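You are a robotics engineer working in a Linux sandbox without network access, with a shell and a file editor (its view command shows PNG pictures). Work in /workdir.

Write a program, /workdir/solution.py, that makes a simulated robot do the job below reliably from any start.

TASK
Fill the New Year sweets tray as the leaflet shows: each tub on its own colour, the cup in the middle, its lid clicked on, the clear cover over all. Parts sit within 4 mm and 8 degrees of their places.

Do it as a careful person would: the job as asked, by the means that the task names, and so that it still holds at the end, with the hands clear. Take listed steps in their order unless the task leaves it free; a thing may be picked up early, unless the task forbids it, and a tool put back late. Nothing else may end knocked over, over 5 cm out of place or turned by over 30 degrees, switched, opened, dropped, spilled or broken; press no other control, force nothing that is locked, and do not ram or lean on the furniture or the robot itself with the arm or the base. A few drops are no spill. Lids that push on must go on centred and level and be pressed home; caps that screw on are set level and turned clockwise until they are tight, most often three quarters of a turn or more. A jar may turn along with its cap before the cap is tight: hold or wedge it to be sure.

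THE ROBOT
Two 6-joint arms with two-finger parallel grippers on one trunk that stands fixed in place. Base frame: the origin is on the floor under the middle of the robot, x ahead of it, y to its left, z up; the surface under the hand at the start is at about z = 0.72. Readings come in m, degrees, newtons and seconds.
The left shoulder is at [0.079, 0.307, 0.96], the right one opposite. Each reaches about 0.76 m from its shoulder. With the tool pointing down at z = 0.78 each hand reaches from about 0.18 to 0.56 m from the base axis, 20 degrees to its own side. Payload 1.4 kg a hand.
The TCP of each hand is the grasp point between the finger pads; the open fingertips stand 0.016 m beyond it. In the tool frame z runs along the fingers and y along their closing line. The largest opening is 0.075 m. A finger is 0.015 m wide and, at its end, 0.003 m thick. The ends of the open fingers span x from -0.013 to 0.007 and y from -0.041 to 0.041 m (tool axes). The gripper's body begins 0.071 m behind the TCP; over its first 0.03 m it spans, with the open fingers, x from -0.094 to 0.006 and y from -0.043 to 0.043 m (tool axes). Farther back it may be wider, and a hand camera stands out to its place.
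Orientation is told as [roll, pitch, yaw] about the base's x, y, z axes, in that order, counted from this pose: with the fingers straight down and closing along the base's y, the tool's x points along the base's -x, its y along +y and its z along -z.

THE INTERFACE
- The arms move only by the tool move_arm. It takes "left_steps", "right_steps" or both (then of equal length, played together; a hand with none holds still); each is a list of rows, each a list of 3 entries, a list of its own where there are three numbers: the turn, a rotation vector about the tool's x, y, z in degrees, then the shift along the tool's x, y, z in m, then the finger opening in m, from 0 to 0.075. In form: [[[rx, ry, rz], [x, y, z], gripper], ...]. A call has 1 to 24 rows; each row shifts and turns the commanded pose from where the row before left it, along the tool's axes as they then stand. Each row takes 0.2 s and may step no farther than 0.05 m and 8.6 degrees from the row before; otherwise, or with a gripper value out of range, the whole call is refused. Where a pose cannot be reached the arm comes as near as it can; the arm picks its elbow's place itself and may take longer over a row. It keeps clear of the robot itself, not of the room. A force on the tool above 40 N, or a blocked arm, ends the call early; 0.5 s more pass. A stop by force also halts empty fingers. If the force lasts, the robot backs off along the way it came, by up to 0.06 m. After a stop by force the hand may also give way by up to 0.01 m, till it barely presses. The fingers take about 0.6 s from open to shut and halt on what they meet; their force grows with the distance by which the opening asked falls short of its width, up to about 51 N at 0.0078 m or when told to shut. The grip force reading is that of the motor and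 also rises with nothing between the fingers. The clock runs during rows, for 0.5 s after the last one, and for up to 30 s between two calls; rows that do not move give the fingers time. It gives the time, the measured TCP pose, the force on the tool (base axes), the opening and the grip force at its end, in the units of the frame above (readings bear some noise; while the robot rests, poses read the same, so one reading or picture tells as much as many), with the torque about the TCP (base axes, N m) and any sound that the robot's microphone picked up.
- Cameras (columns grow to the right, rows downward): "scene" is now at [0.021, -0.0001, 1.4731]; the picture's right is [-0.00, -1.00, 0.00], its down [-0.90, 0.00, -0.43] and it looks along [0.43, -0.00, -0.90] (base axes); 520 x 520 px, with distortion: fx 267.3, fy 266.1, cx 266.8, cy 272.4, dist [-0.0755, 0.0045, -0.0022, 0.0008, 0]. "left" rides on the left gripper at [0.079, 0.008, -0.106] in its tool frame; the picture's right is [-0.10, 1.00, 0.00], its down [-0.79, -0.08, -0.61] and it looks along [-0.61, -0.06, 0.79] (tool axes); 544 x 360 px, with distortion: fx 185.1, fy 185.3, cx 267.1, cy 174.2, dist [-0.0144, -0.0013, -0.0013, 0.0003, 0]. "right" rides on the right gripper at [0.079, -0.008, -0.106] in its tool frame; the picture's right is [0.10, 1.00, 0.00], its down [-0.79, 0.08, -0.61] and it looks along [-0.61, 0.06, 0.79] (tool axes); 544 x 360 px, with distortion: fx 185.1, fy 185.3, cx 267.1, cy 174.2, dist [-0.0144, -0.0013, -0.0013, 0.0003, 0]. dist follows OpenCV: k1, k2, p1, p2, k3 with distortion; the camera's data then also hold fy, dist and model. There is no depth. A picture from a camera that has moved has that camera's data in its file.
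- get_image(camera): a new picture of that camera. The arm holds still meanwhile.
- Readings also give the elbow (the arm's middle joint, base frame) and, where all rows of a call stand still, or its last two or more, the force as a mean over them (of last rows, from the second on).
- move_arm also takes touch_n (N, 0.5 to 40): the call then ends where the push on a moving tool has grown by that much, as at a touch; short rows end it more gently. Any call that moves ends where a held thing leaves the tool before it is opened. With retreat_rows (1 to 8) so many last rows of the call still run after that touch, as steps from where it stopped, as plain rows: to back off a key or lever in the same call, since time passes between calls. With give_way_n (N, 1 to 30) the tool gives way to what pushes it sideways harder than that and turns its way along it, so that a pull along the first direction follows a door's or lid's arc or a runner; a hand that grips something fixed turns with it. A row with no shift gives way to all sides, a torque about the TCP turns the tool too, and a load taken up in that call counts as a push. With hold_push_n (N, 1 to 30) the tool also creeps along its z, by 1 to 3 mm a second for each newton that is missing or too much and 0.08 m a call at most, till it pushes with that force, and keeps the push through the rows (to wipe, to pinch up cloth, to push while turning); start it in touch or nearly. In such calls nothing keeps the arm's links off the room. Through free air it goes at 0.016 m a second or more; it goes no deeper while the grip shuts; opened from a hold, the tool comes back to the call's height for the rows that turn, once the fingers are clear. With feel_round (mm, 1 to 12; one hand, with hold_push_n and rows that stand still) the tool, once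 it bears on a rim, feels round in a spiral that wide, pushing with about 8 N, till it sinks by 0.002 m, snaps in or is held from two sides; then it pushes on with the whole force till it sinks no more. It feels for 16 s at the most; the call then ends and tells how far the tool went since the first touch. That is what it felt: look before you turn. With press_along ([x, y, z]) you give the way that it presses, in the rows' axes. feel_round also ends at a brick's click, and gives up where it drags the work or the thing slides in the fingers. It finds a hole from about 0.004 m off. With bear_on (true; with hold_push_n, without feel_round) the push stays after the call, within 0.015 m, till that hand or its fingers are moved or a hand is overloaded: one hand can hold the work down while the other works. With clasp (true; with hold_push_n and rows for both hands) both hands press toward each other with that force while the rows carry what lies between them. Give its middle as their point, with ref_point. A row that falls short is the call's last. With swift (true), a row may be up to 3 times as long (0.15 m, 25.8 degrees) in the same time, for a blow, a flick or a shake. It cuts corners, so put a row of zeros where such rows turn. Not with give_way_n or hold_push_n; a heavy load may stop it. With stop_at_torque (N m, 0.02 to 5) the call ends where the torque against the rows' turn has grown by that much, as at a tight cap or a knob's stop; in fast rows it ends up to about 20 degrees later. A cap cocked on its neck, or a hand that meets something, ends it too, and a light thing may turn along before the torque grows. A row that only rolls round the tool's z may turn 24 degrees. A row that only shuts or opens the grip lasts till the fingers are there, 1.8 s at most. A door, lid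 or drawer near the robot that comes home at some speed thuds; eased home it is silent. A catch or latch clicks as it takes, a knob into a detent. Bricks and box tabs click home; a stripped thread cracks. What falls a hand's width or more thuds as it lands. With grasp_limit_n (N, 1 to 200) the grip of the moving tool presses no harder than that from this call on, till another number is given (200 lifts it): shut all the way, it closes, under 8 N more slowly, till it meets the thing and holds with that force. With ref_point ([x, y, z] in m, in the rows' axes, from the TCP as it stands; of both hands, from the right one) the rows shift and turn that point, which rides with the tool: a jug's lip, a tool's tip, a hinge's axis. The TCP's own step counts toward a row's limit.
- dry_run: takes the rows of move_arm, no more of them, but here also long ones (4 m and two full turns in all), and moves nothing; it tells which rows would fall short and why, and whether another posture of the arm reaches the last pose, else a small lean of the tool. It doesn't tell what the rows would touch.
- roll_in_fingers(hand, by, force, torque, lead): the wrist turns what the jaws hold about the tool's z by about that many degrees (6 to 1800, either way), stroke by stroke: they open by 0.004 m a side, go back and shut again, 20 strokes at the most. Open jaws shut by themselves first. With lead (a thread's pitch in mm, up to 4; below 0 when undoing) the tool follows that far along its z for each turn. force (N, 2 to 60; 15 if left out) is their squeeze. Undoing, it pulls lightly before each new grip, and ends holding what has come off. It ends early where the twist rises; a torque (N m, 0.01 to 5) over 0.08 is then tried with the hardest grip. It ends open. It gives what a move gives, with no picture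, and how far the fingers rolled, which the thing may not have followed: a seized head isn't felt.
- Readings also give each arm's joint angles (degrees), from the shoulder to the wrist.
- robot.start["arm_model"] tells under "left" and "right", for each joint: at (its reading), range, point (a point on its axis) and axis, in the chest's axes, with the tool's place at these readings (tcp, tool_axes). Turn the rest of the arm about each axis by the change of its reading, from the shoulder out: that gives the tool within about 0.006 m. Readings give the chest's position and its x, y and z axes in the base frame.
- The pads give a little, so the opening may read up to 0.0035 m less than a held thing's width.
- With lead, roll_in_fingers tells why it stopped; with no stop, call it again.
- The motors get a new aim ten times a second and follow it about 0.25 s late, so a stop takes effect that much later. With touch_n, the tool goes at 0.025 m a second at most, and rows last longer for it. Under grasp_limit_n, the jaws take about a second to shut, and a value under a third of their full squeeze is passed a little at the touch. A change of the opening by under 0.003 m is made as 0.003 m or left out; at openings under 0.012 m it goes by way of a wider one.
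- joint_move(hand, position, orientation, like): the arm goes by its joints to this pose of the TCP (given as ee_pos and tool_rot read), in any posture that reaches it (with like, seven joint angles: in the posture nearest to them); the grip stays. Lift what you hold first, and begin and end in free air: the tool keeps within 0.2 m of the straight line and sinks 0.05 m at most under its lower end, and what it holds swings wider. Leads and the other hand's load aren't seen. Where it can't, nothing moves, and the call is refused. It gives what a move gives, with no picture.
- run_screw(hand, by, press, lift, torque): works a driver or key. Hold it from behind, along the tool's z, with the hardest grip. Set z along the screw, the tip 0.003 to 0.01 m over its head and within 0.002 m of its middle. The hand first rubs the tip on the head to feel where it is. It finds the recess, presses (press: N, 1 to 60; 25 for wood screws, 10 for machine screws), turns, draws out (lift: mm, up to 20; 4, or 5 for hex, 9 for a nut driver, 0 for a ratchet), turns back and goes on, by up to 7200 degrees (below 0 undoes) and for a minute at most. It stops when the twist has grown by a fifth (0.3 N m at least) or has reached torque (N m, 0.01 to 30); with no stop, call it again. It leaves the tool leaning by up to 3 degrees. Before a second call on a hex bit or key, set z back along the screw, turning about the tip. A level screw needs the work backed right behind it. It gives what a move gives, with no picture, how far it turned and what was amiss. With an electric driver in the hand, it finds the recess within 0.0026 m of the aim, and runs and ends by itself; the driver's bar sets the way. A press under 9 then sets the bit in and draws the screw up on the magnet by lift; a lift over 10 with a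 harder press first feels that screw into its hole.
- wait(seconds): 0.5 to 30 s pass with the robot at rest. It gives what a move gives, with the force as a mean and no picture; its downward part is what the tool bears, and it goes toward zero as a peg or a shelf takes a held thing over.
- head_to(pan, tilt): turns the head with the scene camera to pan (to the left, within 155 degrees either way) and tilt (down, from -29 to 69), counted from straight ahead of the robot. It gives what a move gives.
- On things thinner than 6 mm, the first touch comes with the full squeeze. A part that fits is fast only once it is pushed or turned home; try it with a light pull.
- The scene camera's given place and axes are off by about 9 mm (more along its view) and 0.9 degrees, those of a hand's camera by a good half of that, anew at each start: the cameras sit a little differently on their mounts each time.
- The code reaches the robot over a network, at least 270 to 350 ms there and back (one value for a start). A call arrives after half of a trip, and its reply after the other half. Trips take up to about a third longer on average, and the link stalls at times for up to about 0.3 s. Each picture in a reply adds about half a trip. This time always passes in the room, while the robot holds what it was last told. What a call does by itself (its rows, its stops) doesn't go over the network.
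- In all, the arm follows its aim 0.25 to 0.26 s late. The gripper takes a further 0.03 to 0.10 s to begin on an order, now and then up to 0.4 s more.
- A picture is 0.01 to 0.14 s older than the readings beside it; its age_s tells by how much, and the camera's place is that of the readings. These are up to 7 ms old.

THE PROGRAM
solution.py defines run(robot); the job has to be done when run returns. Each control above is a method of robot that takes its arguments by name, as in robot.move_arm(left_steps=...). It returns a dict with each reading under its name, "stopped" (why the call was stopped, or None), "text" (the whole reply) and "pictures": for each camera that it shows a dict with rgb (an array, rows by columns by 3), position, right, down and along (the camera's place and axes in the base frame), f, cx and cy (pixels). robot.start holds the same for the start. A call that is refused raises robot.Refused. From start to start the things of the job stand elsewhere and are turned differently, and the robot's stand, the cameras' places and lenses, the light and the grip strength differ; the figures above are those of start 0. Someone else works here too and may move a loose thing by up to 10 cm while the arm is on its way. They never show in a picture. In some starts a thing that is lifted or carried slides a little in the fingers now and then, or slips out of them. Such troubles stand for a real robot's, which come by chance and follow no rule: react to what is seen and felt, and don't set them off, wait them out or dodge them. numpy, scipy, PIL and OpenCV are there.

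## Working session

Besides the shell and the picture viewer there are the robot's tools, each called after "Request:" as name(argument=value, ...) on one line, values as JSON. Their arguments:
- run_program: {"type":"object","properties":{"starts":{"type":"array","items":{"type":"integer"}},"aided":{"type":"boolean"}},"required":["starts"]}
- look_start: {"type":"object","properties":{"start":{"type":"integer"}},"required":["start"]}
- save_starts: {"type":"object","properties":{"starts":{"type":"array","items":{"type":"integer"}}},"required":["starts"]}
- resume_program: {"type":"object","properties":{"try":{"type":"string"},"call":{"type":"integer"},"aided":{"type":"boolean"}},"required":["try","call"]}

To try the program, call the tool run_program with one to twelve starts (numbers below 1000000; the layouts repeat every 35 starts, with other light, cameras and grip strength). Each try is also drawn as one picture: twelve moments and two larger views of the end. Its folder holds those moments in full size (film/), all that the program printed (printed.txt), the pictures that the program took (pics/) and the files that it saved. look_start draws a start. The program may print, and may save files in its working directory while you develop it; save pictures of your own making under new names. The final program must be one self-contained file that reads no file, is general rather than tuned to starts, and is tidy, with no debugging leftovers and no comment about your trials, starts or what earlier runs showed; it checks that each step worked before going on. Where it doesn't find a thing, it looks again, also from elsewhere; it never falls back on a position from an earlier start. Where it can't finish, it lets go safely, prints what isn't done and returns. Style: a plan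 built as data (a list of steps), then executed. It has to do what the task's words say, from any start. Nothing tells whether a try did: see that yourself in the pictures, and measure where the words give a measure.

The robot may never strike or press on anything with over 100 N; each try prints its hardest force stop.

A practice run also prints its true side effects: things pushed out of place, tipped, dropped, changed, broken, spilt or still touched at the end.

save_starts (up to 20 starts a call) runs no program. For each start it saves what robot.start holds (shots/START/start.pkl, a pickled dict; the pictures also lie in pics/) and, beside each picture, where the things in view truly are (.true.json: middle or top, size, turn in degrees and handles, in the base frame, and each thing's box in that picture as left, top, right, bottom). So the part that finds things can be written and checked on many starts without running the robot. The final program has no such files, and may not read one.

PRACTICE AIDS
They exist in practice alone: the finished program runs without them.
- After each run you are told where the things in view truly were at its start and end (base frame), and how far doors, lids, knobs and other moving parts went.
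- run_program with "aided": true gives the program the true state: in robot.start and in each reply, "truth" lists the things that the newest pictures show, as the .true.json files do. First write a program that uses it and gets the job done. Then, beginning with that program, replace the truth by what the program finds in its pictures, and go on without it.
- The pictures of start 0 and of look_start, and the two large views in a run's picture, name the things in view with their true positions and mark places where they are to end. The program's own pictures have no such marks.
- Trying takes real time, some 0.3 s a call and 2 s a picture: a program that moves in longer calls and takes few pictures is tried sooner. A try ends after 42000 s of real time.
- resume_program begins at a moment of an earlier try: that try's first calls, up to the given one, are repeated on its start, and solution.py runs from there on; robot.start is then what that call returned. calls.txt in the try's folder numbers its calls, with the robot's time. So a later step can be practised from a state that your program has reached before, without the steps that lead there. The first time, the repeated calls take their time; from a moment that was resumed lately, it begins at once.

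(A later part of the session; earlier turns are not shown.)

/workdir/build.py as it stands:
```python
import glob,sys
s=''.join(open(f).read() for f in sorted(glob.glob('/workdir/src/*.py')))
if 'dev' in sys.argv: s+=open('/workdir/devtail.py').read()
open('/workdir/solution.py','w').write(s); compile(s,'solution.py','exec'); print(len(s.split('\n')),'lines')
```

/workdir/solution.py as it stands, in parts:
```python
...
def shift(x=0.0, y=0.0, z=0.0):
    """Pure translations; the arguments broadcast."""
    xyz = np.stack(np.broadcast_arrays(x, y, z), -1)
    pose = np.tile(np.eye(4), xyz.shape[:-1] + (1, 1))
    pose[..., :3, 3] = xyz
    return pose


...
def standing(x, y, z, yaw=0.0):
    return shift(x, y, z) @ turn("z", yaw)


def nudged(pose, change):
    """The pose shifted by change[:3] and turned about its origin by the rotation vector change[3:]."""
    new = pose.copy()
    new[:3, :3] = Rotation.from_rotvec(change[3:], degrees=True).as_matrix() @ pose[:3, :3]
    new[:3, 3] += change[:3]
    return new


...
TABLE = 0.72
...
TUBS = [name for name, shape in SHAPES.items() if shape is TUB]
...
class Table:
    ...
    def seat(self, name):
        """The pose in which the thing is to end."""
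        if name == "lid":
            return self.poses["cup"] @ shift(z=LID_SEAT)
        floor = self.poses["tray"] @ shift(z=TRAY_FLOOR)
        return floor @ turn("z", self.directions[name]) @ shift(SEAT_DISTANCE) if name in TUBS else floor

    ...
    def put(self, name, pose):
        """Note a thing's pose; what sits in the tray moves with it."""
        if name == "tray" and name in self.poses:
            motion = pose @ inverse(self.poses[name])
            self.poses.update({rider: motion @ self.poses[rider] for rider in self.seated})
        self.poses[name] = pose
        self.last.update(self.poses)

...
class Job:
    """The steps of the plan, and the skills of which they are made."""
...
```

```bash
cd /workdir && cat src/f_planner.py
```

```text
# ---------------------------------------------------------------- planning

BLOCKED, DETOUR = 100.0, 7.0  # the costs of a collision and of one more move
LEANS = span(-25, 50, 5)


@dataclass
class Move:
    """Take the thing, as it stands at start, with the tool at pick, and bring it to end."""
    kind: str  # "seat", "lift aside", "drag aside" or "way out"
    name: str
    hand: str
    start: np.ndarray
    pick: np.ndarray
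    grip: np.ndarray  # the tool in the frame of the held thing
    end: np.ndarray  # in the frame of the seat, or of the base for a move aside
    cost: float


@cache
def grips(shape):
    """Tool poses in the thing's frame and their costs."""
    depth = min(shape.height - shape.hold, 0.012)
    flips = [0] if shape.is_round else [0, 180]
    poses = [standing(0, 0, shape.hold, flip) @ fingers_at(lean, depth) for flip in flips for lean in LEANS]
    return np.array(poses), np.tile(((LEANS - 8) / 22) ** 2 + (np.maximum(LEANS - 30, 0) / 8) ** 2, len(flips))


def spins(shape):
    """The turns that leave the thing looking the same."""
    return turn("z", span(0, 345, 15) if shape.is_round else [0.0])


def tipped(angles, height):
    """Tilts across the closing line about a point at that height."""
    return shift(z=height) @ turn("y", angles) @ shift(z=-height)


def tool_costs(table, hand, tools, opening, skipped=()):
    """The cost of coming down to each of these tool poses from above."""
    costs = np.maximum(strain(hand, tools), strain(hand, shift(z=HOVER) @ tools))
    reachable = np.isfinite(costs)
    costs[reachable] += table.crowding(arm_points(hand, tools[reachable], hand_points(opening)), skipped)
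    return costs


def loose_opening(shape):
    """How far the fingers open to let the thing go."""
    return shape.width + (0.005 if shape is CUP else 0.009)


def free_stands(table, name):
    """Poses on the bare mat, well apart from each other and from everything else, to put a thing aside."""
    shape = SHAPES[name]
    places = lattice(span(0.26, 0.5, 0.02), span(-0.3, 0.36, 0.02), [TABLE])
    room = np.minimum(table.gaps(places[:, None] + 0.005 * UP, [name], 0.2), table.room[(0, *cell_index(places))])
    chosen = []
    while room.max() > shape.radius + 0.012 and len(chosen) < 10:
        chosen.append(places[(np.minimum(room, shape.radius + 0.05) - 0.05 * norm(places - [0.36, 0, TABLE], axis=1)
                              ).argmax()])
        room[norm(places - chosen[-1], axis=1) < 0.07] = 0
    yaws = [0.0] if shape.is_round else span(0, 340, 20)
    return np.array([standing(*place, yaw) for place in chosen for yaw in yaws]).reshape(-1, 4, 4)


class Options:
    """One hand's ways to take a thing and to seat it, for each cant of the fingers and each grip.

    Canted fingers reach farther but hold a tub badly, so beyond a slight cant they only drag it.
    """

    def __init__(self, table, arm, name, bungled):
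        self.table, self.arm, self.name, self.shape = table, arm, name, SHAPES[name]
        shape, (level_grips, self.comfort) = self.shape, grips(self.shape)
        cants = np.array([0.0] if shape.is_round else [0, -7, 7, -13, 13, -18, 18, -24, 24])
        is_steep = np.abs(cants) > 7
        self.grips = (shift(z=-0.0015 * is_steep) @ tipped(cants, shape.hold))[:, None] @ level_grips
        self.carry_costs = np.where(is_steep, np.inf, (cants / 5) ** 2)[:, None]
        self.starts = table.poses[name] @ spins(shape)
        self.picks = self.starts[:, None, None] @ self.grips
        self.pick_costs = (tool_costs(table, arm.hand, self.picks, FULL_OPENING, [name]) + self.comfort
                           + (cants[:, None] / 7) ** 2 + 0.01 * angle_between(self.picks, arm.pose)
                           + 2 * norm(self.starts[0, :3, 3] - arm.pose[:3, 3]))
        for pose in bungled:
            self.pick_costs += 3 * (angle_between(self.picks, pose) < 25) * is_near(pose, self.starts[0], 0.06, 360)
        tilts = np.array([0.0] if shape.is_round else [0, -4, 4, -8, 8, -12, 12])
        raised = shift(0.001 * (shape is TUB), 0, shape.width / 2 * np.sin(np.radians(np.abs(tilts))))
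        self.ends = spins(shape) @ raised @ tipped(tilts, 0.006)
        tools = table.seat(name) @ self.ends[:, None, None] @ self.grips
        self.seat_costs = (tool_costs(table, arm.hand, tools, loose_opening(shape), [name])
                           + np.abs(tilts[:, None, None]) / 2)

    def stand_costs(self, stands):
        """For each stand, turn of the thing and grip, the cost of the tool being there."""
        tools = stands[:, None, None] @ spins(self.shape)[:, None] @ self.grips[0]
        return tool_costs(self.table, self.arm.hand, tools, FULL_OPENING, [self.name])

    def best(self, kind, ends, end_costs):
        """The cheapest move to one of these ends, whose costs are given by end, cant and grip."""
        while True:
            totals = self.pick_costs.min(0) + end_costs + (0 if kind == "drag aside" else self.carry_costs)
            end, cant, grip = np.unravel_index(totals.argmin(), totals.shape)
            spin = self.pick_costs[:, cant, grip].argmin()
            if totals.min() >= BLOCKED or not self.arm.refuses(self.picks[spin, cant, grip]):
                return Move(kind, self.name, self.arm.hand, self.starts[spin], self.picks[spin, cant, grip],
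                            self.grips[cant, grip], ends[end], totals.min())
            self.pick_costs[spin, cant, grip] = np.inf


def onward_costs(options, there, limit):
    """For each stand, the cost of seating the thing from it, if that is under the limit, or else of taking it up."""
    return DETOUR + np.min([(costs.min(1) + option.comfort + np.minimum(option.seat_costs[:, 0].min(0), limit)).min(1)
                            for option, costs in zip(options, there)], 0)


def lifts_aside(table, options, name, away_from=None):
    """Each hand's best move to a free stand: to seat the thing from there, or to clear the way to another."""
    stands = free_stands(table, name)
    if away_from is not None:
        stands = stands[norm(stands[:, :3, 3] - away_from[:3, 3], axis=1) > SHAPES[name].radius + 0.17]
    if not len(stands):
        return []
    there = [option.stand_costs(stands) for option in options]
    onward = onward_costs(options, there, np.inf if away_from is None else 10)
    ends = (stands[:, None] @ spins(SHAPES[name])).reshape(-1, 4, 4)
    return [option.best("lift aside", ends, (costs + onward[:, None, None]).reshape(len(ends), 1, -1))
            for option, costs in zip(options, there)]


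def drags_aside(table, options, name):
    """Each hand's best way to draw a tub over the mat to where it can be taken up."""
    steps = lattice(span(-0.12, 0.06, 0.02), span(-0.08, 0.08, 0.02), span(-40, 40, 20))
    dx, dy, yaw = np.multiply.outer(steps.T, span(0.25, 1, 0.25))
    ways = shift(dx, dy) @ table.poses[name] @ turn("z", yaw)
    costs = table.crowding(carried(ways, wedge("", 0, 0.015).points), [name]).max(1)
    costs += 15 * norm(steps[:, :2], axis=1) + (steps[:, 2] / 30) ** 2
    ways, costs = ways[costs < 20], costs[costs < 20]
    if not len(ways):
        return []
    regrip = DETOUR + 3 + min((option.seat_costs[:, 0] + option.comfort).min() for option in options)
    costs += onward_costs(options, [option.stand_costs(ways[:, -1]) for option in options], regrip)
    moves = []
    for option in options:
        handy = option.pick_costs[0] < np.sort(option.pick_costs, None)[20]
        along = np.full((len(ways), *handy.shape), np.inf)
        along[:, handy] = tool_costs(table, option.arm.hand, ways[:, 1::2, None] @ option.grips[handy], FULL_OPENING,
                                     [name]).mean(1)
        moves.append(option.best("drag aside", ways[:, -1], along / 2 + costs[:, None, None]))
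    return moves


def cheapest(moves):
    return min(moves, key=lambda move: move.cost)


def next_move(table, arms, name, bungled):
    """The move that brings the thing to its seat, or on its way, or clears a neighbour out of the way."""
    options = [Options(table, arm, name, bungled) for arm in arms]
    move = cheapest([option.best("seat", option.ends, option.seat_costs) for option in options])
    if move.cost > DETOUR + 3:
        move = cheapest([move] + lifts_aside(table, options, name))
    if move.cost > DETOUR + 8 and name in TUBS and table.is_on_mat(table.poses[name]):
        move = cheapest([move] + drags_aside(table, options, name))
    here = table.poses[name]
    apart = {other: norm(pose[:3, 3] - here[:3, 3]) - SHAPES[other].radius for other, pose in table.poses.items()
             if other not in {name, "tray", *table.seated}}
    for other in sorted(apart, key=apart.get):
        if move.cost >= BLOCKED / 2 and apart[other] < 0.1:
            options = [Options(table, arm, other, bungled) for arm in arms]
            move = cheapest([move] + lifts_aside(table, options, other, away_from=here))
    if move.cost >= BLOCKED:
        raise Trouble(f"no hand can bring the {name} to its place")
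    return move


def way_out(table, move, tool):
    """The move that sets a held thing down on the handiest free stand."""
    ends = (free_stands(table, move.name)[:, None] @ spins(SHAPES[move.name])).reshape(-1, 4, 4)
    ends = np.concatenate([ends, move.start[None]])
    tools = ends @ move.grip
    costs = (tool_costs(table, move.hand, tools, FULL_OPENING, [move.name]) + 0.01 * angle_between(tools, tool)
             + 5 * norm(tools[:, :3, 3] - tool[:3, 3], axis=1) + tilt_of(ends))
    return replace(move, kind="way out", end=ends[costs.argmin()])


def press_pose(table, arms):
    """The arm and the pose in which its shut fingertips touch the middle of the lid."""
    top = shift(*table.poses["lid"][:3, 3]) @ shift(z=LID.height)
    tools = top @ spins(LID)[:, None] @ np.array([fingers_at(lean, 0.002) for lean in LEANS])
    costs = np.array([tool_costs(table, arm.hand, tools, 0.0, ["lid"]) + (LEANS / 15) ** 2
                      + 0.01 * angle_between(tools, arm.pose) + 2 * norm(top[:3, 3] - arm.pose[:3, 3])
                      for arm in arms])
    if costs.min() >= BLOCKED:
        raise Trouble("no hand reaches the lid")
    which, spin, lean = np.unravel_index(costs.argmin(), costs.shape)
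    return arms[which], tools[spin, lean]


def draw_way(table, arms, name):
    """The arm, and the way of its shut fingertips on the thing's top, that draws it out from under the platform."""
    shape, pose = SHAPES[name], table.poses[name]
    x, y, z = carried(pose, shape.face).mean(0)
    steps = lattice([PLATFORM_FRONT + 0.08 - x], span(-0.08, 0.08, 0.02))
    ways = shift(*np.multiply.outer(steps.T, span(0, 1, 0.25)))
    tips = standing(max(x, PLATFORM_FRONT - 0.005), y, z, span(-120, -60, 15)) @ fingers_at(LEANS[0], 0.002)
    tools = ways[:, None] @ tips[:, None]
    costs = table.crowding(carried(ways[:, 2:] @ pose, shape.corners), [name]).max(1) + 20 * np.abs(steps[:, 1])
    costs = np.array([tool_costs(table, arm.hand, tools[:, :, 1:], 0.0, [name]).max(-1) + costs[:, None]
                      for arm in arms])
    if costs.min() >= BLOCKED or x < PLATFORM_FRONT - 0.03:
        raise Trouble(f"no hand reaches the {name} under the platform")
    which, way, yaw = np.unravel_index(costs.argmin(), costs.shape)
    return arms[which], tools[way, yaw]


def attitude(hand, pose):
    """Roll, pitch and yaw of the tool, the yaw counted the way that the wrist has to turn."""
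    yaw, pitch, roll = Rotation.from_matrix((pose @ DOWN)[:3, :3]).as_euler("ZYX", degrees=True)
    joints = joint_angles(hand, pose)[0]
    wound = joints[0] - joints[5]
    return np.array([roll, pitch, wound + wrapped(yaw - wound)])


def routes(table, hand, start, end, points):
    """Ways across from above start to above end, the best first: low, straight and with room for these points."""
    first, last = attitude(hand, start), attitude(hand, end)
    count = int(max(norm(end[:3, 3] - start[:3, 3]) / 0.022, norm(last - first) / 6)) + 3
    share = np.linspace(0, 1, count)[:, None]
    roll, pitch, yaw = (first + share * (last - first)).T
    tools = turn("z", yaw) @ turn("y", pitch) @ turn("x", roll) @ DOWN
    inward = unit((shoulder(hand) - (start + end)[:3, 3] / 2) * [1, 1, 0])
    lowest, ways = min(start[2, 3], end[2, 3]), []
    for lift, hump, bow in product((0, 0.012, 0.025, 0.04, 0.06, 0.09, 0.13), (0, 0.05),
                                   (-0.12, -0.07, -0.03, 0, 0.02, 0.05, 0.1)):
        a, b = (np.maximum(pose[:3, 3], [-1, -1, lowest + lift]) for pose in (start, end))
        way = shift(*(a + share * (b - a) + np.sin(np.pi * share) * (bow * inward + hump * UP)).T) @ tools
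        costs = np.minimum(strain(hand, way), 60) / 2 + table.crowding(arm_points(hand, way, points), margin=0.016)
        ways.append((costs.max() / 4 + costs.sum() / 8 + 20 * lift + 12 * hump + 8 * abs(bow), way))
    return [way for _, way in sorted(ways, key=lambda entry: entry[0])]


def viewpoints(table, hand, place, distances):
    """Tool poses from which the hand's camera sees the place, and their costs."""
    yaw, lean, cant, distance = lattice(span(-135, 135, 15), span(-15, 30, 15), (-20, 0, 20), distances).T
    tools = shift(*place) @ turn("z", yaw) @ turn("y", -lean) @ turn("x", cant) @ DOWN @ shift(0.015, 0, -distance)
    points = arm_points(hand, tools, hand_points(FULL_OPENING))
    return tools, strain(hand, tools) + table.crowding(points, margin=0.04)


def lookout(table, arms, place, bungled):
    """The arm and the pose for a look down on the place."""
    choices = []
    for arm in arms:
        tools, costs = viewpoints(table, arm.hand, place, [0.08, 0.12])
        costs += (tilt_of(tools @ DOWN) / 15) ** 2 + 0.01 * angle_between(tools, arm.pose) + 20 * tools[:, 2, 3]
        costs += 20 * ~unhidden(place - [0.02, 0, 0], carried(tools, CAMERA).mean(1), [PLATFORM])
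        costs += sum(3 * (angle_between(tools, pose) < 40) for pose in bungled if norm(pose[:3, 3] - place) < 0.15)
        choices.append((costs.min() + 2 * norm(place - arm.pose[:3, 3]), arm, tools[costs.argmin()]))
    return min(choices, key=lambda choice: choice[0])[1:]


def calibration_poses(table, hand, count=6):
    """Reachable tool poses that look at the tray, as unlike each other as may be."""
    tools, costs = viewpoints(table, hand, table.poses["tray"][:3, 3], [0.125, 0.18])
    tools = tools[costs <= np.sort(costs)[4 * count] + 1]
    joints = joint_angles(hand, tools)[0] * [3, 2, 1, 2, 2, 1]
    chosen = [norm(joints - joints.mean(0), axis=1).argmin()]
    while len(chosen) < count:
        chosen.append(norm(joints[:, None] - joints[chosen], axis=2).min(1).argmax())
    return tools[[chosen[0], *sorted(chosen[1:], key=lambda index: joints[index, 5])]]
```

```bash
cd /workdir && sed -n 1,200p src/a_geometry.py; tail -30 solution.py
```

```text
"""Fill the New Year sweets tray: six tubs, the cup, its lid and the clear cover.

The head camera finds the things roughly. Each arm then calibrates itself on the tray and on its
own fingers, and its hand camera measures each thing before it is gripped, while it is held and
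after it is set down. Poses are 4 x 4 matrices in the base frame; units are m, degrees and N.
"""
from collections import Counter, defaultdict
from contextlib import suppress
from dataclasses import dataclass, replace
from functools import cache, cached_property
from itertools import product

import cv2
import numpy as np
from scipy import ndimage
from scipy.optimize import least_squares, linear_sum_assignment
from scipy.spatial import ConvexHull
from scipy.spatial.transform import Rotation


class Trouble(Exception):
    """A step did not go as planned; the executor looks again and tries anew."""


# ---------------------------------------------------------------- poses

inverse, norm = np.linalg.inv, np.linalg.norm
UP = np.array([0.0, 0.0, 1.0])


def shift(x=0.0, y=0.0, z=0.0):
    """Pure translations; the arguments broadcast."""
    xyz = np.stack(np.broadcast_arrays(x, y, z), -1)
    pose = np.tile(np.eye(4), xyz.shape[:-1] + (1, 1))
    pose[..., :3, 3] = xyz
    return pose


def turn(axis, degrees):
    """Pure rotations about x, y or z."""
    angle = np.radians(degrees)
    i, j = {"x": (1, 2), "y": (2, 0), "z": (0, 1)}[axis]
    pose = np.tile(np.eye(4), np.shape(angle) + (1, 1))
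    pose[..., i, i] = pose[..., j, j] = np.cos(angle)
    pose[..., j, i], pose[..., i, j] = np.sin(angle), -np.sin(angle)
    return pose


def standing(x, y, z, yaw=0.0):
    return shift(x, y, z) @ turn("z", yaw)


def nudged(pose, change):
    """The pose shifted by change[:3] and turned about its origin by the rotation vector change[3:]."""
    new = pose.copy()
    new[:3, :3] = Rotation.from_rotvec(change[3:], degrees=True).as_matrix() @ pose[:3, :3]
    new[:3, 3] += change[:3]
    return new


def difference(new, old):
    """The change for which nudged(old, change) is new."""
    spin = Rotation.from_matrix(new[..., :3, :3] @ old[:3, :3].T).as_rotvec(degrees=True)
    return np.concatenate([new[..., :3, 3] - old[:3, 3], spin], -1)


def angle_between(one, other):
    trace = (one[..., :3, :3] * other[..., :3, :3]).sum((-1, -2))
    return np.degrees(np.arccos(np.clip((trace - 1) / 2, -1, 1)))


def is_near(one, other, distance, angle):
    return norm(one[:3, 3] - other[:3, 3]) < distance and angle_between(one, other) < angle


def carried(pose, points):
    return points @ np.swapaxes(pose[..., :3, :3], -1, -2) + pose[..., None, :3, 3]


def upright(pose, z):
    return standing(*pose[:2, 3], z, yaw_of(pose))


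def yaw_of(pose):
    return np.degrees(np.arctan2(pose[..., 1, 0], pose[..., 0, 0]))


def tilt_of(pose):
    return np.degrees(np.arccos(np.clip(pose[..., 2, 2], -1, 1)))


def wrapped(degrees, period=360):
    return (degrees + period / 2) % period - period / 2


def heading(degrees):
    angle = np.radians(degrees)
    return np.stack([np.cos(angle), np.sin(angle), np.zeros_like(angle)], -1)


def unit(vectors):
    return vectors / np.maximum(norm(vectors, axis=-1, keepdims=True), 1e-12)


def span(low, high, step):
    return np.arange(low, high + step / 2, step)


def lattice(*axes):
    """All combinations of the given values, one a row."""
    return np.array(list(product(*axes)), float)


# ---------------------------------------------------------------- the things

TABLE = 0.72
TRAY_FLOOR, TRAY_TOP, SEAT_DISTANCE, LID_SEAT = 0.0067, 0.019, 0.0602, 0.040
SPOTS = 0.0602 * heading(30.0 + 60 * np.arange(6)) + 0.0064 * UP


@dataclass
class Edge:
    """Points on a line that a picture shows as a step (inner side higher) or a ridge in a channel."""
    channel: str
    points: np.ndarray
    outward: np.ndarray
    ridge: float = 0.0
    along: np.ndarray = None

    def __post_init__(self):
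        if self.along is None:
            self.along = np.cross(UP, self.outward)

    def edges(self, eye):
        return [self]


@dataclass
class Wall:
    """A wall on a foot line; its profile lists (growth, height). A tall one has corners for its flanks."""
    foot: Edge
    profile: list
    corners: np.ndarray = None

    def edges(self, eye):
        """Its silhouette as seen from eye, which is given in the thing's frame."""
        foot, steps, eye = self.foot, np.array(self.profile), eye[..., None, :]
        sight = eye - foot.points - UP * steps[:, 1].mean()
        slope = -(sight * foot.outward).sum(-1) / np.maximum(sight[..., 2], 0.005)
        grow, z = np.moveaxis(steps[np.argmax(steps[:, 0] + slope[..., None] * steps[:, 1], -1)], -1, 0)
        yield Edge(foot.channel, foot.points + grow[..., None] * foot.outward + z[..., None] * UP, foot.outward)
        if self.corners is not None:
            bearing = (unit((self.corners - eye) * [1, 1, 0]) * np.cross(eye, UP)).sum(-1)
            ends = self.corners[np.stack([bearing.argmin(-1), bearing.argmax(-1)], -1).repeat(6, -1)]
            heights = np.tile(np.linspace(steps[0, 1] + 0.003, steps[-1, 1] - 0.003, 6), 2)
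            yield Edge("any", ends + heights[:, None] * UP, unit(ends), along=UP + 0 * ends)


@dataclass(eq=False)
class Shape:
    """A thing's form in its own frame, whose origin is the middle of its foot.

    Features are edges and walls. Solids are convex, given by their corners; of a clear thing, the
    first one is the clear part. Face points lie on its coloured top and halo points just beside it.
    It is gripped across its width with that force, the fingertips at the height hold.
    A picture that shows it reaches the least merit and the least agreement.
    """
    features: list
    solids: list
    face: np.ndarray = None
    halo: np.ndarray = None
    width: float = 0.0
    hold: float = 0.0
    force: float = 12.0
    least_merit: float = 0.33
    least_agreement: float = 0.55
    is_round: bool = True
    is_clear: bool = False

    @cached_property
    def planes(self):
        return [planes_around(corners) for corners in self.solids]

    @cached_property
    def corners(self):
        return np.vstack(self.solids)

    @property
    def height(self):
        return self.corners[:, 2].max()

    @property
    def radius(self):
        return norm(self.corners[:, :2], axis=1).max()

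    def edges(self, eye):
        return [edge for feature in self.features for edge in feature.edges(eye)]


@dataclass
        return r
    return g
Arm.settle=_st(Arm.settle)
_wrap(Arm,'sink',lambda r,a,p,**k:_say('   sink',_p6(difference(a.pose,p)),a.reply[a.hand+'_contact_force']))
_wrap(Arm,'grip',lambda r,a,o,*f:o==0 and _say('   shut',a.opening,a.reply[a.hand+'_grip_force']))
_wrap(Job,'survey',lambda r,j:(_J.append(j),_say('== survey t',_LOG[-1][2].get('t'),'cpu',round(_tm.process_time()),'seated',len(j.table.seated),'missing',[n for n in THINGS if n not in j.table.poses])))
_wrap(Job,'look_for',lambda r,j,n,p:_say(' look_for',n,_mm(p)))
_print=print
def print(*a): _say('PRINT',*a); _print(*[str(x)[:160] for x in a])
_run=run
def run(robot):
    try: _run(_Rec(robot))
    except Exception: _say(_tb.format_exc()); _print(_tb.format_exc()[-700:])
    finally:
        if type(robot).__name__=='Replay': _print('\n'.join(_TXT[-robot.replay:]))
        else:
            open('log.txt','w').write('\n'.join(_TXT)+'\n'); _pk.dump((dict(robot.start),_LOG),open('log.pkl','wb'))
def _do(f):
    def g(j,n):
        _say('draw_out',_vs(n,j.table.poses[n])); return f(j,n)
    return g
Job.draw_out=_do(Job.draw_out)
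def _sd(f):
    def g(a,rows,**k):
        r=f(a,rows,**k)
        if 'hold_push_n' in k: _say('   pushed',_mm(a.pose[:3,3]),a.reply['text'][:900])
        return r
    return g
Arm.send=_sd(Arm.send)
PLAN=[("calibrate","tray"),("place","green tub"),("place","pink tub"),("place","orange tub")]; PATIENCE=4
```

```bash
cd /workdir && ls runs | tail -40; ls runs/023_start46; sed -n 395,425p runs/023_start46/calls.txt | cut -c1-200; tail -40 runs/023_start46/log.txt | cut -c1-220
```

```text
024_start44
024_start57
024_start58
024_start65
024_start66
024_start67
024_start68
025_start116
025_start46
025_start74
025_start81
026_start1000
026_start1001
026_start1002
026_start1003
026_start1004
026_start1005
026_start1006
026_start1007
026_start1008
026_start1009
026_start1010
026_start1011
027_start1008
028_start1008
028_start98
029_start1012
029_start1013
029_start1014
029_start1015
029_start1016
029_start1017
029_start1018
029_start1019
029_start1020
029_start1021
029_start1022
029_start1023
030_start0
031_start1014
calls.txt
film.png
log.txt
printed.txt
solution.py
395 622.2 s move_arm
396 622.6 s get_image
397 625.6 s move_arm
398 626.1 s dry_run
399 631.6 s move_arm
400 632.1 s get_image
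401 633.5 s dry_run
402 639.2 s move_arm
403 642.2 s move_arm
404 643.2 s move_arm
405 643.6 s get_image
406 653.9 s move_arm
407 654.5 s dry_run
408 660.2 s move_arm
409 663.1 s move_arm
410 663.4 s get_image
411 665.1 s dry_run
412 670.6 s move_arm
413 671.7 s move_arm
414 672.1 s get_image
415 681.8 s dry_run
416 684.7 s move_arm
417 685.7 s move_arm
418 686.8 s move_arm
419 687.2 s get_image
420 696.6 s dry_run
421 699.5 s move_arm
422 700.7 s move_arm
423 701.0 s get_image
424 710.7 s dry_run
425 713.5 s move_arm
[804]  discover cup None
[812]  look_for cup [480.0, 300.0]
[812]  measure cup False 0.0 err [167.2, -232.3, 0.0] yaw 0.0 tilt 0.0/0 true [0.155, 0.133, 0.743] -150.0 
[812]  discover cup None
[812] PRINT place cup: the cup is nowhere to be seen
[817]  discover cup None
[817] == survey t None cpu 425 seated 6 missing ['cup']
[822]  look_for cup [322.2, -99.3]
[822]  measure cup False 0.08 err [167.2, -232.3, 0.0] yaw 0.0 tilt 0.0/0 true [0.155, 0.133, 0.743] -150.0 
[822]  discover cup None
[826]  look_for cup [476.7, 18.1]
[826]  measure cup False 0.0 err [167.2, -232.3, 0.0] yaw 0.0 tilt 0.0/0 true [0.155, 0.133, 0.743] -150.0 
[826]  discover cup None
[830]  look_for cup [300.0, -100.0]
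[830]  measure cup False 0.0 err [167.2, -232.3, 0.0] yaw 0.0 tilt 0.0/0 true [0.155, 0.133, 0.743] -150.0 
[830]  discover cup None
[834]  look_for cup [300.0, 100.0]
[834]  measure cup False 0.0 err [167.2, -232.3, 0.0] yaw 0.0 tilt 0.0/0 true [0.155, 0.133, 0.743] -150.0 
[834]  discover cup None
[841]  look_for cup [300.0, -300.0]
[841]  measure cup False 0.0 err [167.2, -232.3, 0.0] yaw 0.0 tilt 0.0/0 true [0.155, 0.133, 0.743] -150.0 
[841]  discover cup None
[848]  look_for cup [300.0, 300.0]
[848]  measure cup False 0.0 err [167.2, -232.3, 0.0] yaw 0.0 tilt 0.0/0 true [0.155, 0.133, 0.743] -150.0 
[848]  discover cup None
[856]  look_for cup [480.0, -100.0]
[856]  measure cup False 0.0 err [167.2, -232.3, 0.0] yaw 0.0 tilt 0.0/0 true [0.155, 0.133, 0.743] -150.0 
[856]  discover cup err [305.6, -129.8, 29.2] yaw 0.0 tilt 9.7/0 true [0.155, 0.133, 0.743] -150.0
[856]  measure cup True 0.57 err [305.6, -129.8, 29.1] yaw 0.0 tilt 9.8/0 true [0.155, 0.133, 0.743] -150.0 off [-13.8, -11.7, 22.6, 4.8, -8.5, 9.5]
[856] plan cup seat right lean 25 cant 10 tilt 0 cost 3.3 pick [452.9, 4.1, 800.9] q [41.0, 49.0, 77.0, 43.0, 26.0, 87.0]
[859]  tray 0.88 err [-6.5, -3.7, 0.4] yaw -1.2 tilt 0.3/0 true [0.483, 0.022, 0.729] -86.0
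[859]  measure cup False 0.42 err [305.6, -129.8, 29.1] yaw 0.0 tilt 9.8/0 true [0.155, 0.133, 0.743] -150.0 off [-13.5, -12.1, 22.7, 5.0, -8.8, 10.7]
[859]  discover cup None
[859] PRINT place cup: the cup is not where it was seen
[864]  discover cup None
[864] == survey t None cpu 483 seated 6 missing ['cup']
[864] PRINT not done: place cup
[864] PRINT not done: place lid
[864] PRINT not done: click lid
[864] PRINT not done: place cover
```

```bash
cd /workdir && grep -n -E "^\[(3[6-9][0-9]|4[0-1][0-9])\]" runs/023_start46/log.txt | cut -c1-230; grep -E "errors|head " runs/023_start46/log.txt | cut -c1-300; grep -E " tray " runs/023_start46/log.txt | head -5 | cut -c1-200
```

```text
107:[369]    sink [-0.3, 1.1, -2.1, 0.1, 0.0, 0.1] [-0.2, 2.4, 0.3]
108:[370]    shut 0.0525 8.4
109:[378]  grip 0.67 err [-5.4, -2.0, 0.1] yaw -0.6 tilt 0.8/0 true [0.461, 0.088, 0.794] 90.0 slid [0.1, 1.0, 1.8, -0.8, -0.0, 0.2]
110:[378]  tray 0.96 err [-5.5, -2.5, -0.2] yaw -0.8 tilt 0.1/0 true [0.46, 0.03, 0.729] -90.0
111:[391]    sink [0.2, -0.6, 1.0, -0.2, 0.0, 0.1] [-0.9, 1.5, 3.8]
112:[396]  tray 0.95 err [-5.8, -3.5, 0.2] yaw -0.9 tilt 0.1/0 true [0.46, 0.03, 0.729] -90.0
113:[396]  measure yellow tub True 0.94 err [-4.7, -3.0, -1.0] yaw -1.0 tilt 0.5/0 true [0.461, 0.09, 0.744] 90.0 off [0.1, -1.1, -0.3, -0.1, 0.4, -0.1]
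114:[400] == survey t None cpu 71 seated 6 missing []
115:[400] plan cup seat right lean -15 cant 0 tilt 0 cost 5.4 pick [225.8, 86.4, 772.4] q [55.0, 47.0, 91.0, 43.0, -15.0, 84.0]
116:[405]  measure cup False 0.0 err [71.6, -47.0, 0.3] yaw 0.0 tilt 0.1/0 true [0.155, 0.133, 0.743] -150.0 
117:[405]  discover cup None
118:[405] PRINT place cup: the cup is not where it was seen
119:[410]  discover cup None
120:[410] == survey t None cpu 82 seated 6 missing ['cup']
121:[414]  look_for cup [226.7, 86.0]
122:[414]  measure cup False 0.0 err [71.6, -47.0, 0.3] yaw 0.0 tilt 0.1/0 true [0.155, 0.133, 0.743] -150.0 
123:[414]  discover cup None
124:[419]  look_for cup [454.2, 26.5]
125:[419]  measure cup False 0.0 err [71.6, -47.0, 0.3] yaw 0.0 tilt 0.1/0 true [0.155, 0.133, 0.743] -150.0 
126:[419]  discover cup None
[65] errors left [-0.12, -0.1, 0.62, 0.72, -0.4, -3.35] [-14.3, -5.4, 6.6, -0.2, 0.7, -0.4]
[65] errors right [-0.54, -0.19, 0.63, 1.74, 0.1, -0.97] [-9.1, 3.1, 8.1, -0.5, -0.2, -0.3]
[65] head [-1.9, 1.1, -5.5, -0.4, 1.1, 0.6] {'green tub': np.float64(30.0), 'pink tub': np.float64(330.0), 'orange tub': np.float64(270.0), 'white tub': np.float64(210.0), 'brown tub': np.float64(150.0), 'yellow tub': np.float64(90.0)}
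[8]  discover tray err [2.1, 10.1, 0.5] yaw 0.1 tilt 0.3/0 true [0.46, 0.03, 0.729] -90.0
[119]  tray 0.91 err [-6.3, -3.0, 1.8] yaw -0.6 tilt 0.1/0 true [0.46, 0.03, 0.729] -90.0
[132]  tray 0.92 err [-5.7, -3.0, 2.1] yaw -0.7 tilt 0.1/0 true [0.46, 0.03, 0.729] -90.0
[163]  tray 0.76 err [-3.9, -1.9, 0.6] yaw -0.7 tilt 0.4/0 true [0.46, 0.03, 0.729] -90.0
[178]  tray 0.84 err [-4.6, -3.1, 0.6] yaw -0.9 tilt 0.5/0 true [0.46, 0.03, 0.729] -90.0
```

```bash
cd /workdir && sed -n 200,330p src/a_geometry.py; cat src/c_kinematics.py
```

```text
@dataclass
class Assembly:
    """Shapes at fixed poses, seen as one body."""
    parts: list

    def edges(self, eye):
        eye = eye.reshape(-1, 3).mean(0)
        for shape, pose in self.parts:
            others = solids_of([part for part in self.parts if part[1] is not pose])
            for edge in shape.edges(carried(inverse(pose), eye[None])[0]):
                points, axes = carried(pose, edge.points), pose[:3, :3].T
                seen = unhidden(eye, points, others)
                yield Edge(edge.channel, points[seen], edge.outward[seen] @ axes, edge.ridge, edge.along[seen] @ axes)


def planes_around(corners):
    return np.unique(ConvexHull(corners).equations.round(6), axis=0)


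def solids_of(parts):
    """The planes of all opaque solids of these (shape, pose) pairs."""
    return [planes @ inverse(pose) for shape, pose in parts for planes in shape.planes[shape.is_clear:]]


def unhidden(eye, points, solids):
    """Which points have none of the solids between them and the eye."""
    seen = np.ones(points.shape[:-1], bool)
    for planes in solids:
        start = planes[:, :3] @ eye + planes[:, 3] - 0.001
        rate = (points - eye) @ planes[:, :3].T
        cross = -start / np.where(np.abs(rate) < 1e-9, 1e-9, rate)
        enter, leave = np.where(rate < 0, cross, 0).max(-1), np.where(rate >= 0, cross, 1).min(-1)
        seen &= enter >= np.minimum(leave, 1)
    return seen


def circle(channel, radius, z=0.0, count=40, middle=0.0, ridge=0.0):
    outward = heading(np.arange(count) * 360 / count)
    return Edge(channel, middle + radius * outward + z * UP, outward, ridge)


def ring(radius, z=0.0, count=40):
    return circle("", radius, z, count).points


def straight(channel, start, end, count, ridge=0.0, outward=None):
    along = np.tile(unit(end - start), (count, 1))
    points = start + np.linspace(0.1, 0.9, count)[:, None] * (end - start)
    return Edge(channel, points, np.cross(along, UP) if outward is None else 0 * along + outward, ridge, along)


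def joined(edges):
    parts = [np.concatenate([getattr(edge, name) for edge in edges]) for name in ("points", "outward", "along")]
    return Edge(edges[0].channel, parts[0], parts[1], edges[0].ridge, parts[2])


def facing_in(edge):
    return replace(edge, outward=-edge.outward)


def prism(points, low, high):
    return np.vstack([points + low * UP, points + high * UP])


def disc(radius, z):
    return np.vstack([ring(share * radius, z, 8) for share in (0.4, 1)])


def wedge_corners(inset, z=0.0):
    """The corners of a tub, first along its curved side; x points from the flat side to that one."""
    radius, flat, gap = 0.0874 - inset, 0.0335 + inset, 0.0026 + inset
    half_angle = 30 - np.degrees(np.arcsin(gap / radius))
    half_flat = (flat / 2 - gap) / np.cos(np.radians(30))
    arc = radius * heading(np.linspace(-half_angle, half_angle, 9))
    return np.vstack([arc, [flat, half_flat, 0], [flat, -half_flat, 0]]) + [-(0.0874 + 0.0335) / 2, 0, z]


def wedge(channel, inset, z=0.0, ridge=0.0):
    corners = wedge_corners(inset, z)
    return joined([straight(channel, start, end, count, ridge)
                   for start, end, count in zip(corners, np.roll(corners, -1, 0), [2] * 8 + [10, 7, 10])])


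def tray_lines():
    corners = heading(np.arange(7) * 60.0)
    top = 0.018 * UP
    ribs = [straight("gold", top + 0.0352 * a, top + end, count, ridge=0.003)
            for a, b in zip(corners, corners[1:]) for end, count in ((0.0352 * b, 6), (0.089 * a, 9))]
    return [joined(ribs), joined([circle("green", 0.0164, count=12, middle=spot) for spot in SPOTS])]


TRAY = Shape([Wall(circle("red", 0.0998, count=72), [(0, 0.005), (0, 0.0058), (-0.009, 0.0182)]), *tray_lines()],
             [prism(ring(0.0995), 0, TRAY_FLOOR), prism(ring(0.0925), 0, TRAY_TOP)],
             ring(0.094, 0.009), ring(0.11, 0.012))
TUB = Shape([Wall(wedge("green", 0), [(-0.002, 0), (0, 0.0028), (0.0004, 0.0342)], wedge_corners(0)),
             wedge("white", 0.0008, 0.034, ridge=0.002), facing_in(wedge("white", 0.0018, 0.034))],
            [prism(wedge_corners(0), 0, 0.034)], np.vstack([wedge_corners(0.009, 0.034), disc(0.01, 0.034)]),
            wedge("", -0.01, 0.034).points, width=0.054, hold=0.019, is_round=False)
CUP = Shape([Wall(circle("green", 0.028), [(0, 0.0035), (0, 0.04), (-0.0025, 0.0466)], ring(0.028)),
             circle("white", 0.0246, 0.0463, ridge=0.002)],
            [prism(ring(0.028, count=24), 0, 0.046)], disc(0.017, 0.046), ring(0.029, 0.046),
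            width=0.056, hold=0.033, least_agreement=0.5)
LID = Shape([Wall(circle("gold", 0.0284), [(-0.0005, 0.0005), (0, 0.0088), (-0.0015, 0.0103)])],
            [prism(ring(0.0285, count=24), 0, 0.011)], disc(0.023, 0.011), ring(0.036, 0.011),
            width=0.057, hold=0.002, least_merit=0.6)
COVER = Shape([Wall(circle("gold", 0.012, count=24), [(0, 0.0575), (0, 0.0767), (-0.001, 0.0775)]),
               Wall(facing_in(circle("red", 0.0935)), [(0, 0), (0, 0.009)]),
               Wall(circle("any", 0.095), [(0, 0), (0, 0.054)])],
              [prism(ring(0.097), 0, 0.057), prism(ring(0.013, count=24), 0.057, 0.078)],
              disc(0.007, 0.075), ring(0.022, 0.075),
              width=0.026, hold=0.062, force=25.0, least_merit=0.5, least_agreement=0.42, is_clear=True)

# Each thing's shape and the tint of its face against the mat: logs of red/green, blue/green and brightness.
THINGS = {
    "tray": (TRAY, (1.10, -0.10, -0.70)),
    "green tub": (TUB, (-0.17, -0.46, -0.08)),
    "pink tub": (TUB, (0.19, 0.02, 0.52)),
    "orange tub": (TUB, (0.39, -0.43, 0.08)),
    "white tub": (TUB, (0.04, -0.08, 0.48)),
    "brown tub": (TUB, (0.26, -0.15, -0.16)),
    "yellow tub": (TUB, (0.11, -0.55, 0.31)),
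    "cup": (CUP, (1.06, -0.08, -0.50)),
    "lid": (LID, (0.23, -0.93, -0.15)),
    "cover": (COVER, (0.26, -0.92, -0.19)),
}
SHAPES = {name: shape for name, (shape, _) in THINGS.items()}
TUBS = [name for name, shape in SHAPES.items() if shape is TUB]


# ---------------------------------------------------------------- the robot's build

SIDE = {"left": 1, "right": -1}
DOWN = turn("y", 180)
UPPER_ARM, FOREARM, ELBOW_OFFSET, WRIST_LINK = 0.264, 0.2523, 13.77, 0.074
WRIST_TO_TCP = shift(0.045, 0, 0.166)
PLATFORM = planes_around(lattice([-0.2, 0.152], [-0.44, 0.44], [0.78, 0.845]))
PLATFORM_FRONT, PLATFORM_TOP, SHOULDER_RADIUS = 0.168, 0.858, 0.065  # as near as the robot lets its arms come
FULL_OPENING = 0.075
HOVER = 0.04  # the height from which a hand looks at a thing before it comes down


def shoulder(hand):
    return np.array([0.06, 0.3 * SIDE[hand], 0.96])


def body_gaps(points):
    """For each set of points, its least distance from the robot's platform and shoulders."""
    return np.minimum(np.maximum(points[..., 0] - PLATFORM_FRONT, points[..., 2] - PLATFORM_TOP),
                      norm((np.abs(points) - shoulder("left"))[..., :2], axis=-1) - SHOULDER_RADIUS).min(-1)


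def tool_pose(hand, joints):
    """Forward kinematics; joints are swing, shoulder, elbow, wrist pitch, wrist cant and roll."""
    swing, lift, bend, pitch, cant, roll = np.moveaxis(joints, -1, 0)
    return (shift(*shoulder(hand)) @ turn("z", swing) @ shift(0.02) @ turn("y", lift) @ shift(z=UPPER_ARM)
            @ turn("y", bend - ELBOW_OFFSET) @ shift(z=FOREARM) @ turn("y", pitch + ELBOW_OFFSET)
            @ shift(z=WRIST_LINK) @ turn("x", cant) @ turn("z", roll) @ WRIST_TO_TCP)


def joint_angles(hand, pose):
    """Inverse kinematics, and the distance that upper arm and forearm have to span."""
    wrist = (pose @ inverse(WRIST_TO_TCP))[..., :3, 3] - shoulder(hand)
    swing = np.degrees(np.arctan2(wrist[..., 1], wrist[..., 0]))
    local = turn("z", -swing) @ pose
    pitch = np.arctan2(local[..., 0, 2], local[..., 2, 2]) % (2 * np.pi)
    out = np.hypot(wrist[..., 0], wrist[..., 1]) - 0.02 - WRIST_LINK * np.sin(pitch)
    up = wrist[..., 2] - WRIST_LINK * np.cos(pitch)
    stretch = np.hypot(out, up)
    bend = np.arccos(np.clip((stretch ** 2 - UPPER_ARM ** 2 - FOREARM ** 2) / (2 * UPPER_ARM * FOREARM), -1, 1))
    lift = np.arctan2(out, up) - np.arctan2(FOREARM * np.sin(bend), UPPER_ARM + FOREARM * np.cos(bend))
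    local = turn("y", -np.degrees(pitch)) @ local
    cant = np.arctan2(-local[..., 1, 2], local[..., 2, 2])
    roll = np.arctan2(-local[..., 0, 1], local[..., 0, 0])
    joints = np.degrees(np.stack([np.radians(swing), lift, bend, pitch - lift - bend, cant, roll], -1))
    return joints + [0, 0, ELBOW_OFFSET, -ELBOW_OFFSET, 0, 0], stretch


def strain(hand, poses):
    """The cost of coming near the arm's limits; infinite beyond them."""
    joints, stretch = joint_angles(hand, poses)
    loads = [(stretch, 0.485, 0.511), (-stretch, -0.22, -0.16), (np.abs(joints[..., 3]), 72, 85),
             (np.abs(joints[..., 4]), 40, 70), (np.abs(joints[..., 5]), 98, 112),
             (-SIDE[hand] * poses[..., 1, 3], 0.12, 0.22)]
    excess = np.array([np.maximum(value - easy, 0) / (limit - easy) for value, easy, limit in loads])
    return np.where(excess.max(0) > 1, np.inf, 4 * (excess ** 2).sum(0))


# A finger's cross-sections (z, back x, thickness), and its outline as the hand camera sees it.
FINGER_FRONT = 0.007
FINGER_SECTIONS = 0.001 * np.array([(18, -7.5, 3), (8, -15, 4.5), (0, -22, 6), (-8, -27, 8), (-15, -31, 10),
                                    (-30, -40, 17), (-50, -48, 25)])
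FINGER_OUTLINE = 0.001 * np.array([(6.5, 25, -50), (6.5, 16.8, -30), (6.5, 9.9, -15), (6.5, 6, 0), (6.5, 3.1, 18),
                                   (4.5, 1.1, 19), (-7.5, 1.1, 18), (-23.3, 1.1, -2), (-35.9, 1.1, -25)])
PALM = lattice(np.linspace(-0.094, 0.006, 5), np.linspace(-0.043, 0.043, 4), [-0.071, -0.11, -0.16])
FINGER_ROOTS = lattice([-0.094, -0.047], np.linspace(-0.065, 0.065, 4), [-0.05, -0.11])
WRIST_MOTOR = lattice([-0.09, 0.04], [-0.03, 0.03], [-0.03, 0.03])
CAMERA = np.array([(x, y, z) for y in (-0.028, 0, 0.028)
                   for x, z in ((0.096, -0.093), (0.11, -0.111), (0.062, -0.118), (0.076, -0.137))])


@cache
def gripper(millimetres):
    """The hand at this opening, in the tool frame."""
    half = np.array([0, millimetres / 2000, 0])
    finger = half + [(x, y, z) for z, back, thickness in FINGER_SECTIONS
                     for x in np.linspace(back, FINGER_FRONT, 4) for y in (0, thickness)]
    lines = []
    for mirror in ([1, 1, 1], [1, -1, 1]):
        chain = (half + FINGER_OUTLINE) * mirror
        sides = np.array([[0, 1, 0]] * 4 + [[0, 0, 1]] + [[0, -1, 0]] * 3) * mirror
        lines += [straight("dark", a, b, 2 if side[2] else 5, outward=side)
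                  for a, b, side in zip(chain, chain[1:], sides)]
    return Shape([joined(lines)], [finger, finger * [1, -1, 1], PALM])


def hand_points(opening):
    return np.vstack([gripper(round(1000 * opening)).corners, FINGER_ROOTS, CAMERA])


def arm_points(hand, tools, points):
    """These points of the tool frame and the corners of the wrist's motor, at each of the tool poses."""
    cant, roll = np.moveaxis(joint_angles(hand, tools)[0][..., 4:], -1, 0)
    wrists = tools @ inverse(WRIST_TO_TCP) @ turn("z", -roll) @ turn("x", -cant)
    return np.concatenate([carried(tools, points), carried(wrists, WRIST_MOTOR)], -2)


def fingers_at(lean, depth):
    """The tool leaning about its closing line, which lies along x, with its lowest point at z = 0.

    The part of the pads within that depth of the lowest point is centred on the z axis.
    """
    tool = turn("z", 90) @ turn("y", -lean) @ DOWN
    heights, backs, _ = FINGER_SECTIONS[::-1].T
    pad = lattice(span(-0.04, FINGER_FRONT, 0.001), [0], span(-0.02, heights[-1], 0.001))
    pad = carried(tool, pad[pad[:, 0] >= np.interp(pad[:, 2], heights, backs)])
    lowest = pad[:, 2].min()
    return shift(0, -pad[pad[:, 2] < lowest + depth, 1].mean(), -lowest) @ tool
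```

```bash
cd /workdir && cat > inj46.py <<'EOF'
_init=Job.__init__
def _inj(j,robot):
    _init(j,robot)
    S=np.array([1e-3]*3+[1]*3)
    j.arms['left'].errors=np.r_[[-0.12,-0.1,0.62,0.72,-0.4,-3.35],S*[-14.3,-5.4,6.6,-0.2,0.7,-0.4]]
    j.arms['right'].errors=np.r_[[-0.54,-0.19,0.63,1.74,0.1,-0.97],S*[-9.1,3.1,8.1,-0.5,-0.2,-0.3]]
    j.head_error=nudged(shift(),S*[-1.9,1.1,-5.5,-0.4,1.1,0.6])
    t=j.table; t.put('tray',standing(0.4542,0.0265,TABLE,-0.9))
    t.directions={'green tub':30.,'pink tub':330.,'orange tub':270.,'white tub':210.,'brown tub':150.,'yellow tub':90.}
    for n in TUBS: t.put(n,t.seat(n)); t.seated.add(n)
    t.last['cup']=standing(0.2267,0.086,TABLE); j.is_calibrated=True
Job.__init__=_inj
PATIENCE=4
EOF
python build.py dev && cat inj46.py >> solution.py && python -c "import ast;ast.parse(open('solution.py').read())"
```

```text
1726 lines
```

Request:
resume_program(try="023_start46", call=409, aided=true)

```text
refused: try: one of 029_start1012, 029_start1022, 029_start1018, 029_start1021, 029_start1020, 029_start1013, 029_start1019, 029_start1023, 029_start1016, 029_start1017, 030_start0, 031_start1014
```

```bash
cd /workdir && for r in 025_start46 025_start74 025_start81 025_start116; do echo == $r; cat runs/$r/printed.txt | cut -c1-160 | head -8; wc -l runs/$r/calls.txt; done; grep -E "cup" runs/025_start46/log.txt | cut -c1-200 | head -20; cat runs/031_start1014/log.txt | cut -c1-260 | sed -n 1,200p | grep -n -A25 draw_out | head -60
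```

```text
== 025_start46
546 runs/025_start46/calls.txt
== 025_start74
place cup: the cup is not where it was seen
place cup: the cup is not where it was seen
place cup: the cup does not sit well in the fingers
606 runs/025_start74/calls.txt
== 025_start81
place lid: the lid does not sit well in the fingers
612 runs/025_start81/calls.txt
== 025_start116
553 runs/025_start116/calls.txt
[8] == survey t None cpu 1 seated 0 missing ['green tub', 'pink tub', 'orange tub', 'white tub', 'brown tub', 'yellow tub', 'cup', 'lid', 'cover']
[63]  discover cup err [-4.4, -1.3, 0.3] yaw 0.0 tilt 0.1/0 true [0.231, 0.087, 0.743] -148.0
[370] plan cup seat right lean -15 cant 0 tilt 0 cost 5.4 pick [225.8, 86.1, 772.5] q [55.0, 47.0, 91.0, 43.0, -15.0, 84.0]
[375]  measure cup True 0.98 err [-8.1, -1.1, 1.0] yaw 0.0 tilt 0.1/0 true [0.231, 0.087, 0.743] -148.0 
[376] plan cup seat right lean -15 cant 0 tilt 0 cost 4.2 pick [222.2, 86.3, 773.2] q [55.0, 45.0, 96.0, 39.0, -15.0, 91.0]
[414]  measure cup True 1.0 err [-4.5, -6.7, 2.6] yaw 0.0 tilt 1.0/0 true [0.461, 0.029, 0.75] 35.0 off [0.5, -1.1, 1.6, 0.1, 0.8, 0.1]
50:[113] draw_out err [-8.2, -4.9, 0.4] yaw -0.4 tilt 0.6/0 true [0.172, -0.371, 0.737] 24.0
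51-[114]    shut 0.0 42.5
52-[128]    sink [-2.2, 0.3, 7.0, 0.1, 1.2, 0.2] [-0.9, -0.7, 8.5]
53-[129]    pushed [234.9, -297.9, 771.9] t: 712.2
54-left_ee_pos: [0.1705, 0.4752, 0.9294]
55-left_tool_rot: [-0.2, -0.9, 47.4]
56-left_contact_force: [0.5, 0.7, 0.5]
57-left_torque: [-0.03, 0.03, 0.01]
58-left_opening: 0.075
59-left_grip_force: 0.1
60-left_joint angles: [-56.2, -4.3, 0.0, 120.1, 63.3, 89.7, -8.7]
61-left_elbow: [0.0599, 0.2999, 1.2229]
62-right_ee_pos: [0.2398, -0.2949, 0.7688]
63-right_tool_rot: [-0.4, 27.5, 2.2]
64-right_contact_force: [-2.5, -1.5, 4.8]
65-right_torque: [0.02, 0.02, 0.08]
66-right_opening: 0.0
67-right_grip_force: 42.8
68-right_joint angles: [2.1, 38.3, 0.0, 120.0, 49.2, 90.5, -0.1]
69-right_elbow: [0.2442, -0.2931, 1.1669]
70-right joints allow a turn about the tool's z of: [120.0, -120.0]
71-chest position: [-0.0001, -0.0001, 0.9601]
72-chest axes: [[1.0, 0.0, 0.0001], [0.0, 1.0, 0.0], [-0.0001, 0.0, 1.0]]
73-head pan, tilt: [0.0, 62.1]
74-[135]  look_for orange tub [244.1, -296.0]
75-[135]  measure orange tub True 0.96 err [-9.5, -3.7, -0.3] yaw -0.7 tilt 0.0/0 true [0.237, -0.299, 0.737] 25.0 
```

```bash
cd /workdir; ls shots | head -80 | tr '\n' ' '
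```

```text
0 1 10 100 101 102 103 104 105 106 107 108 109 11 110 111 112 113 114 12 13 14 15 16 17 18 19 2 20 21 22 23 24 25 26 27 28 29 3 30 31 32 33 34 35 36 37 38 39 4 40 41 42 43 44 45 46 47 48 49 5 50 51 52 53 54 55 56 57 58 59 6 60 61 62 63 64 65 66 67 
```

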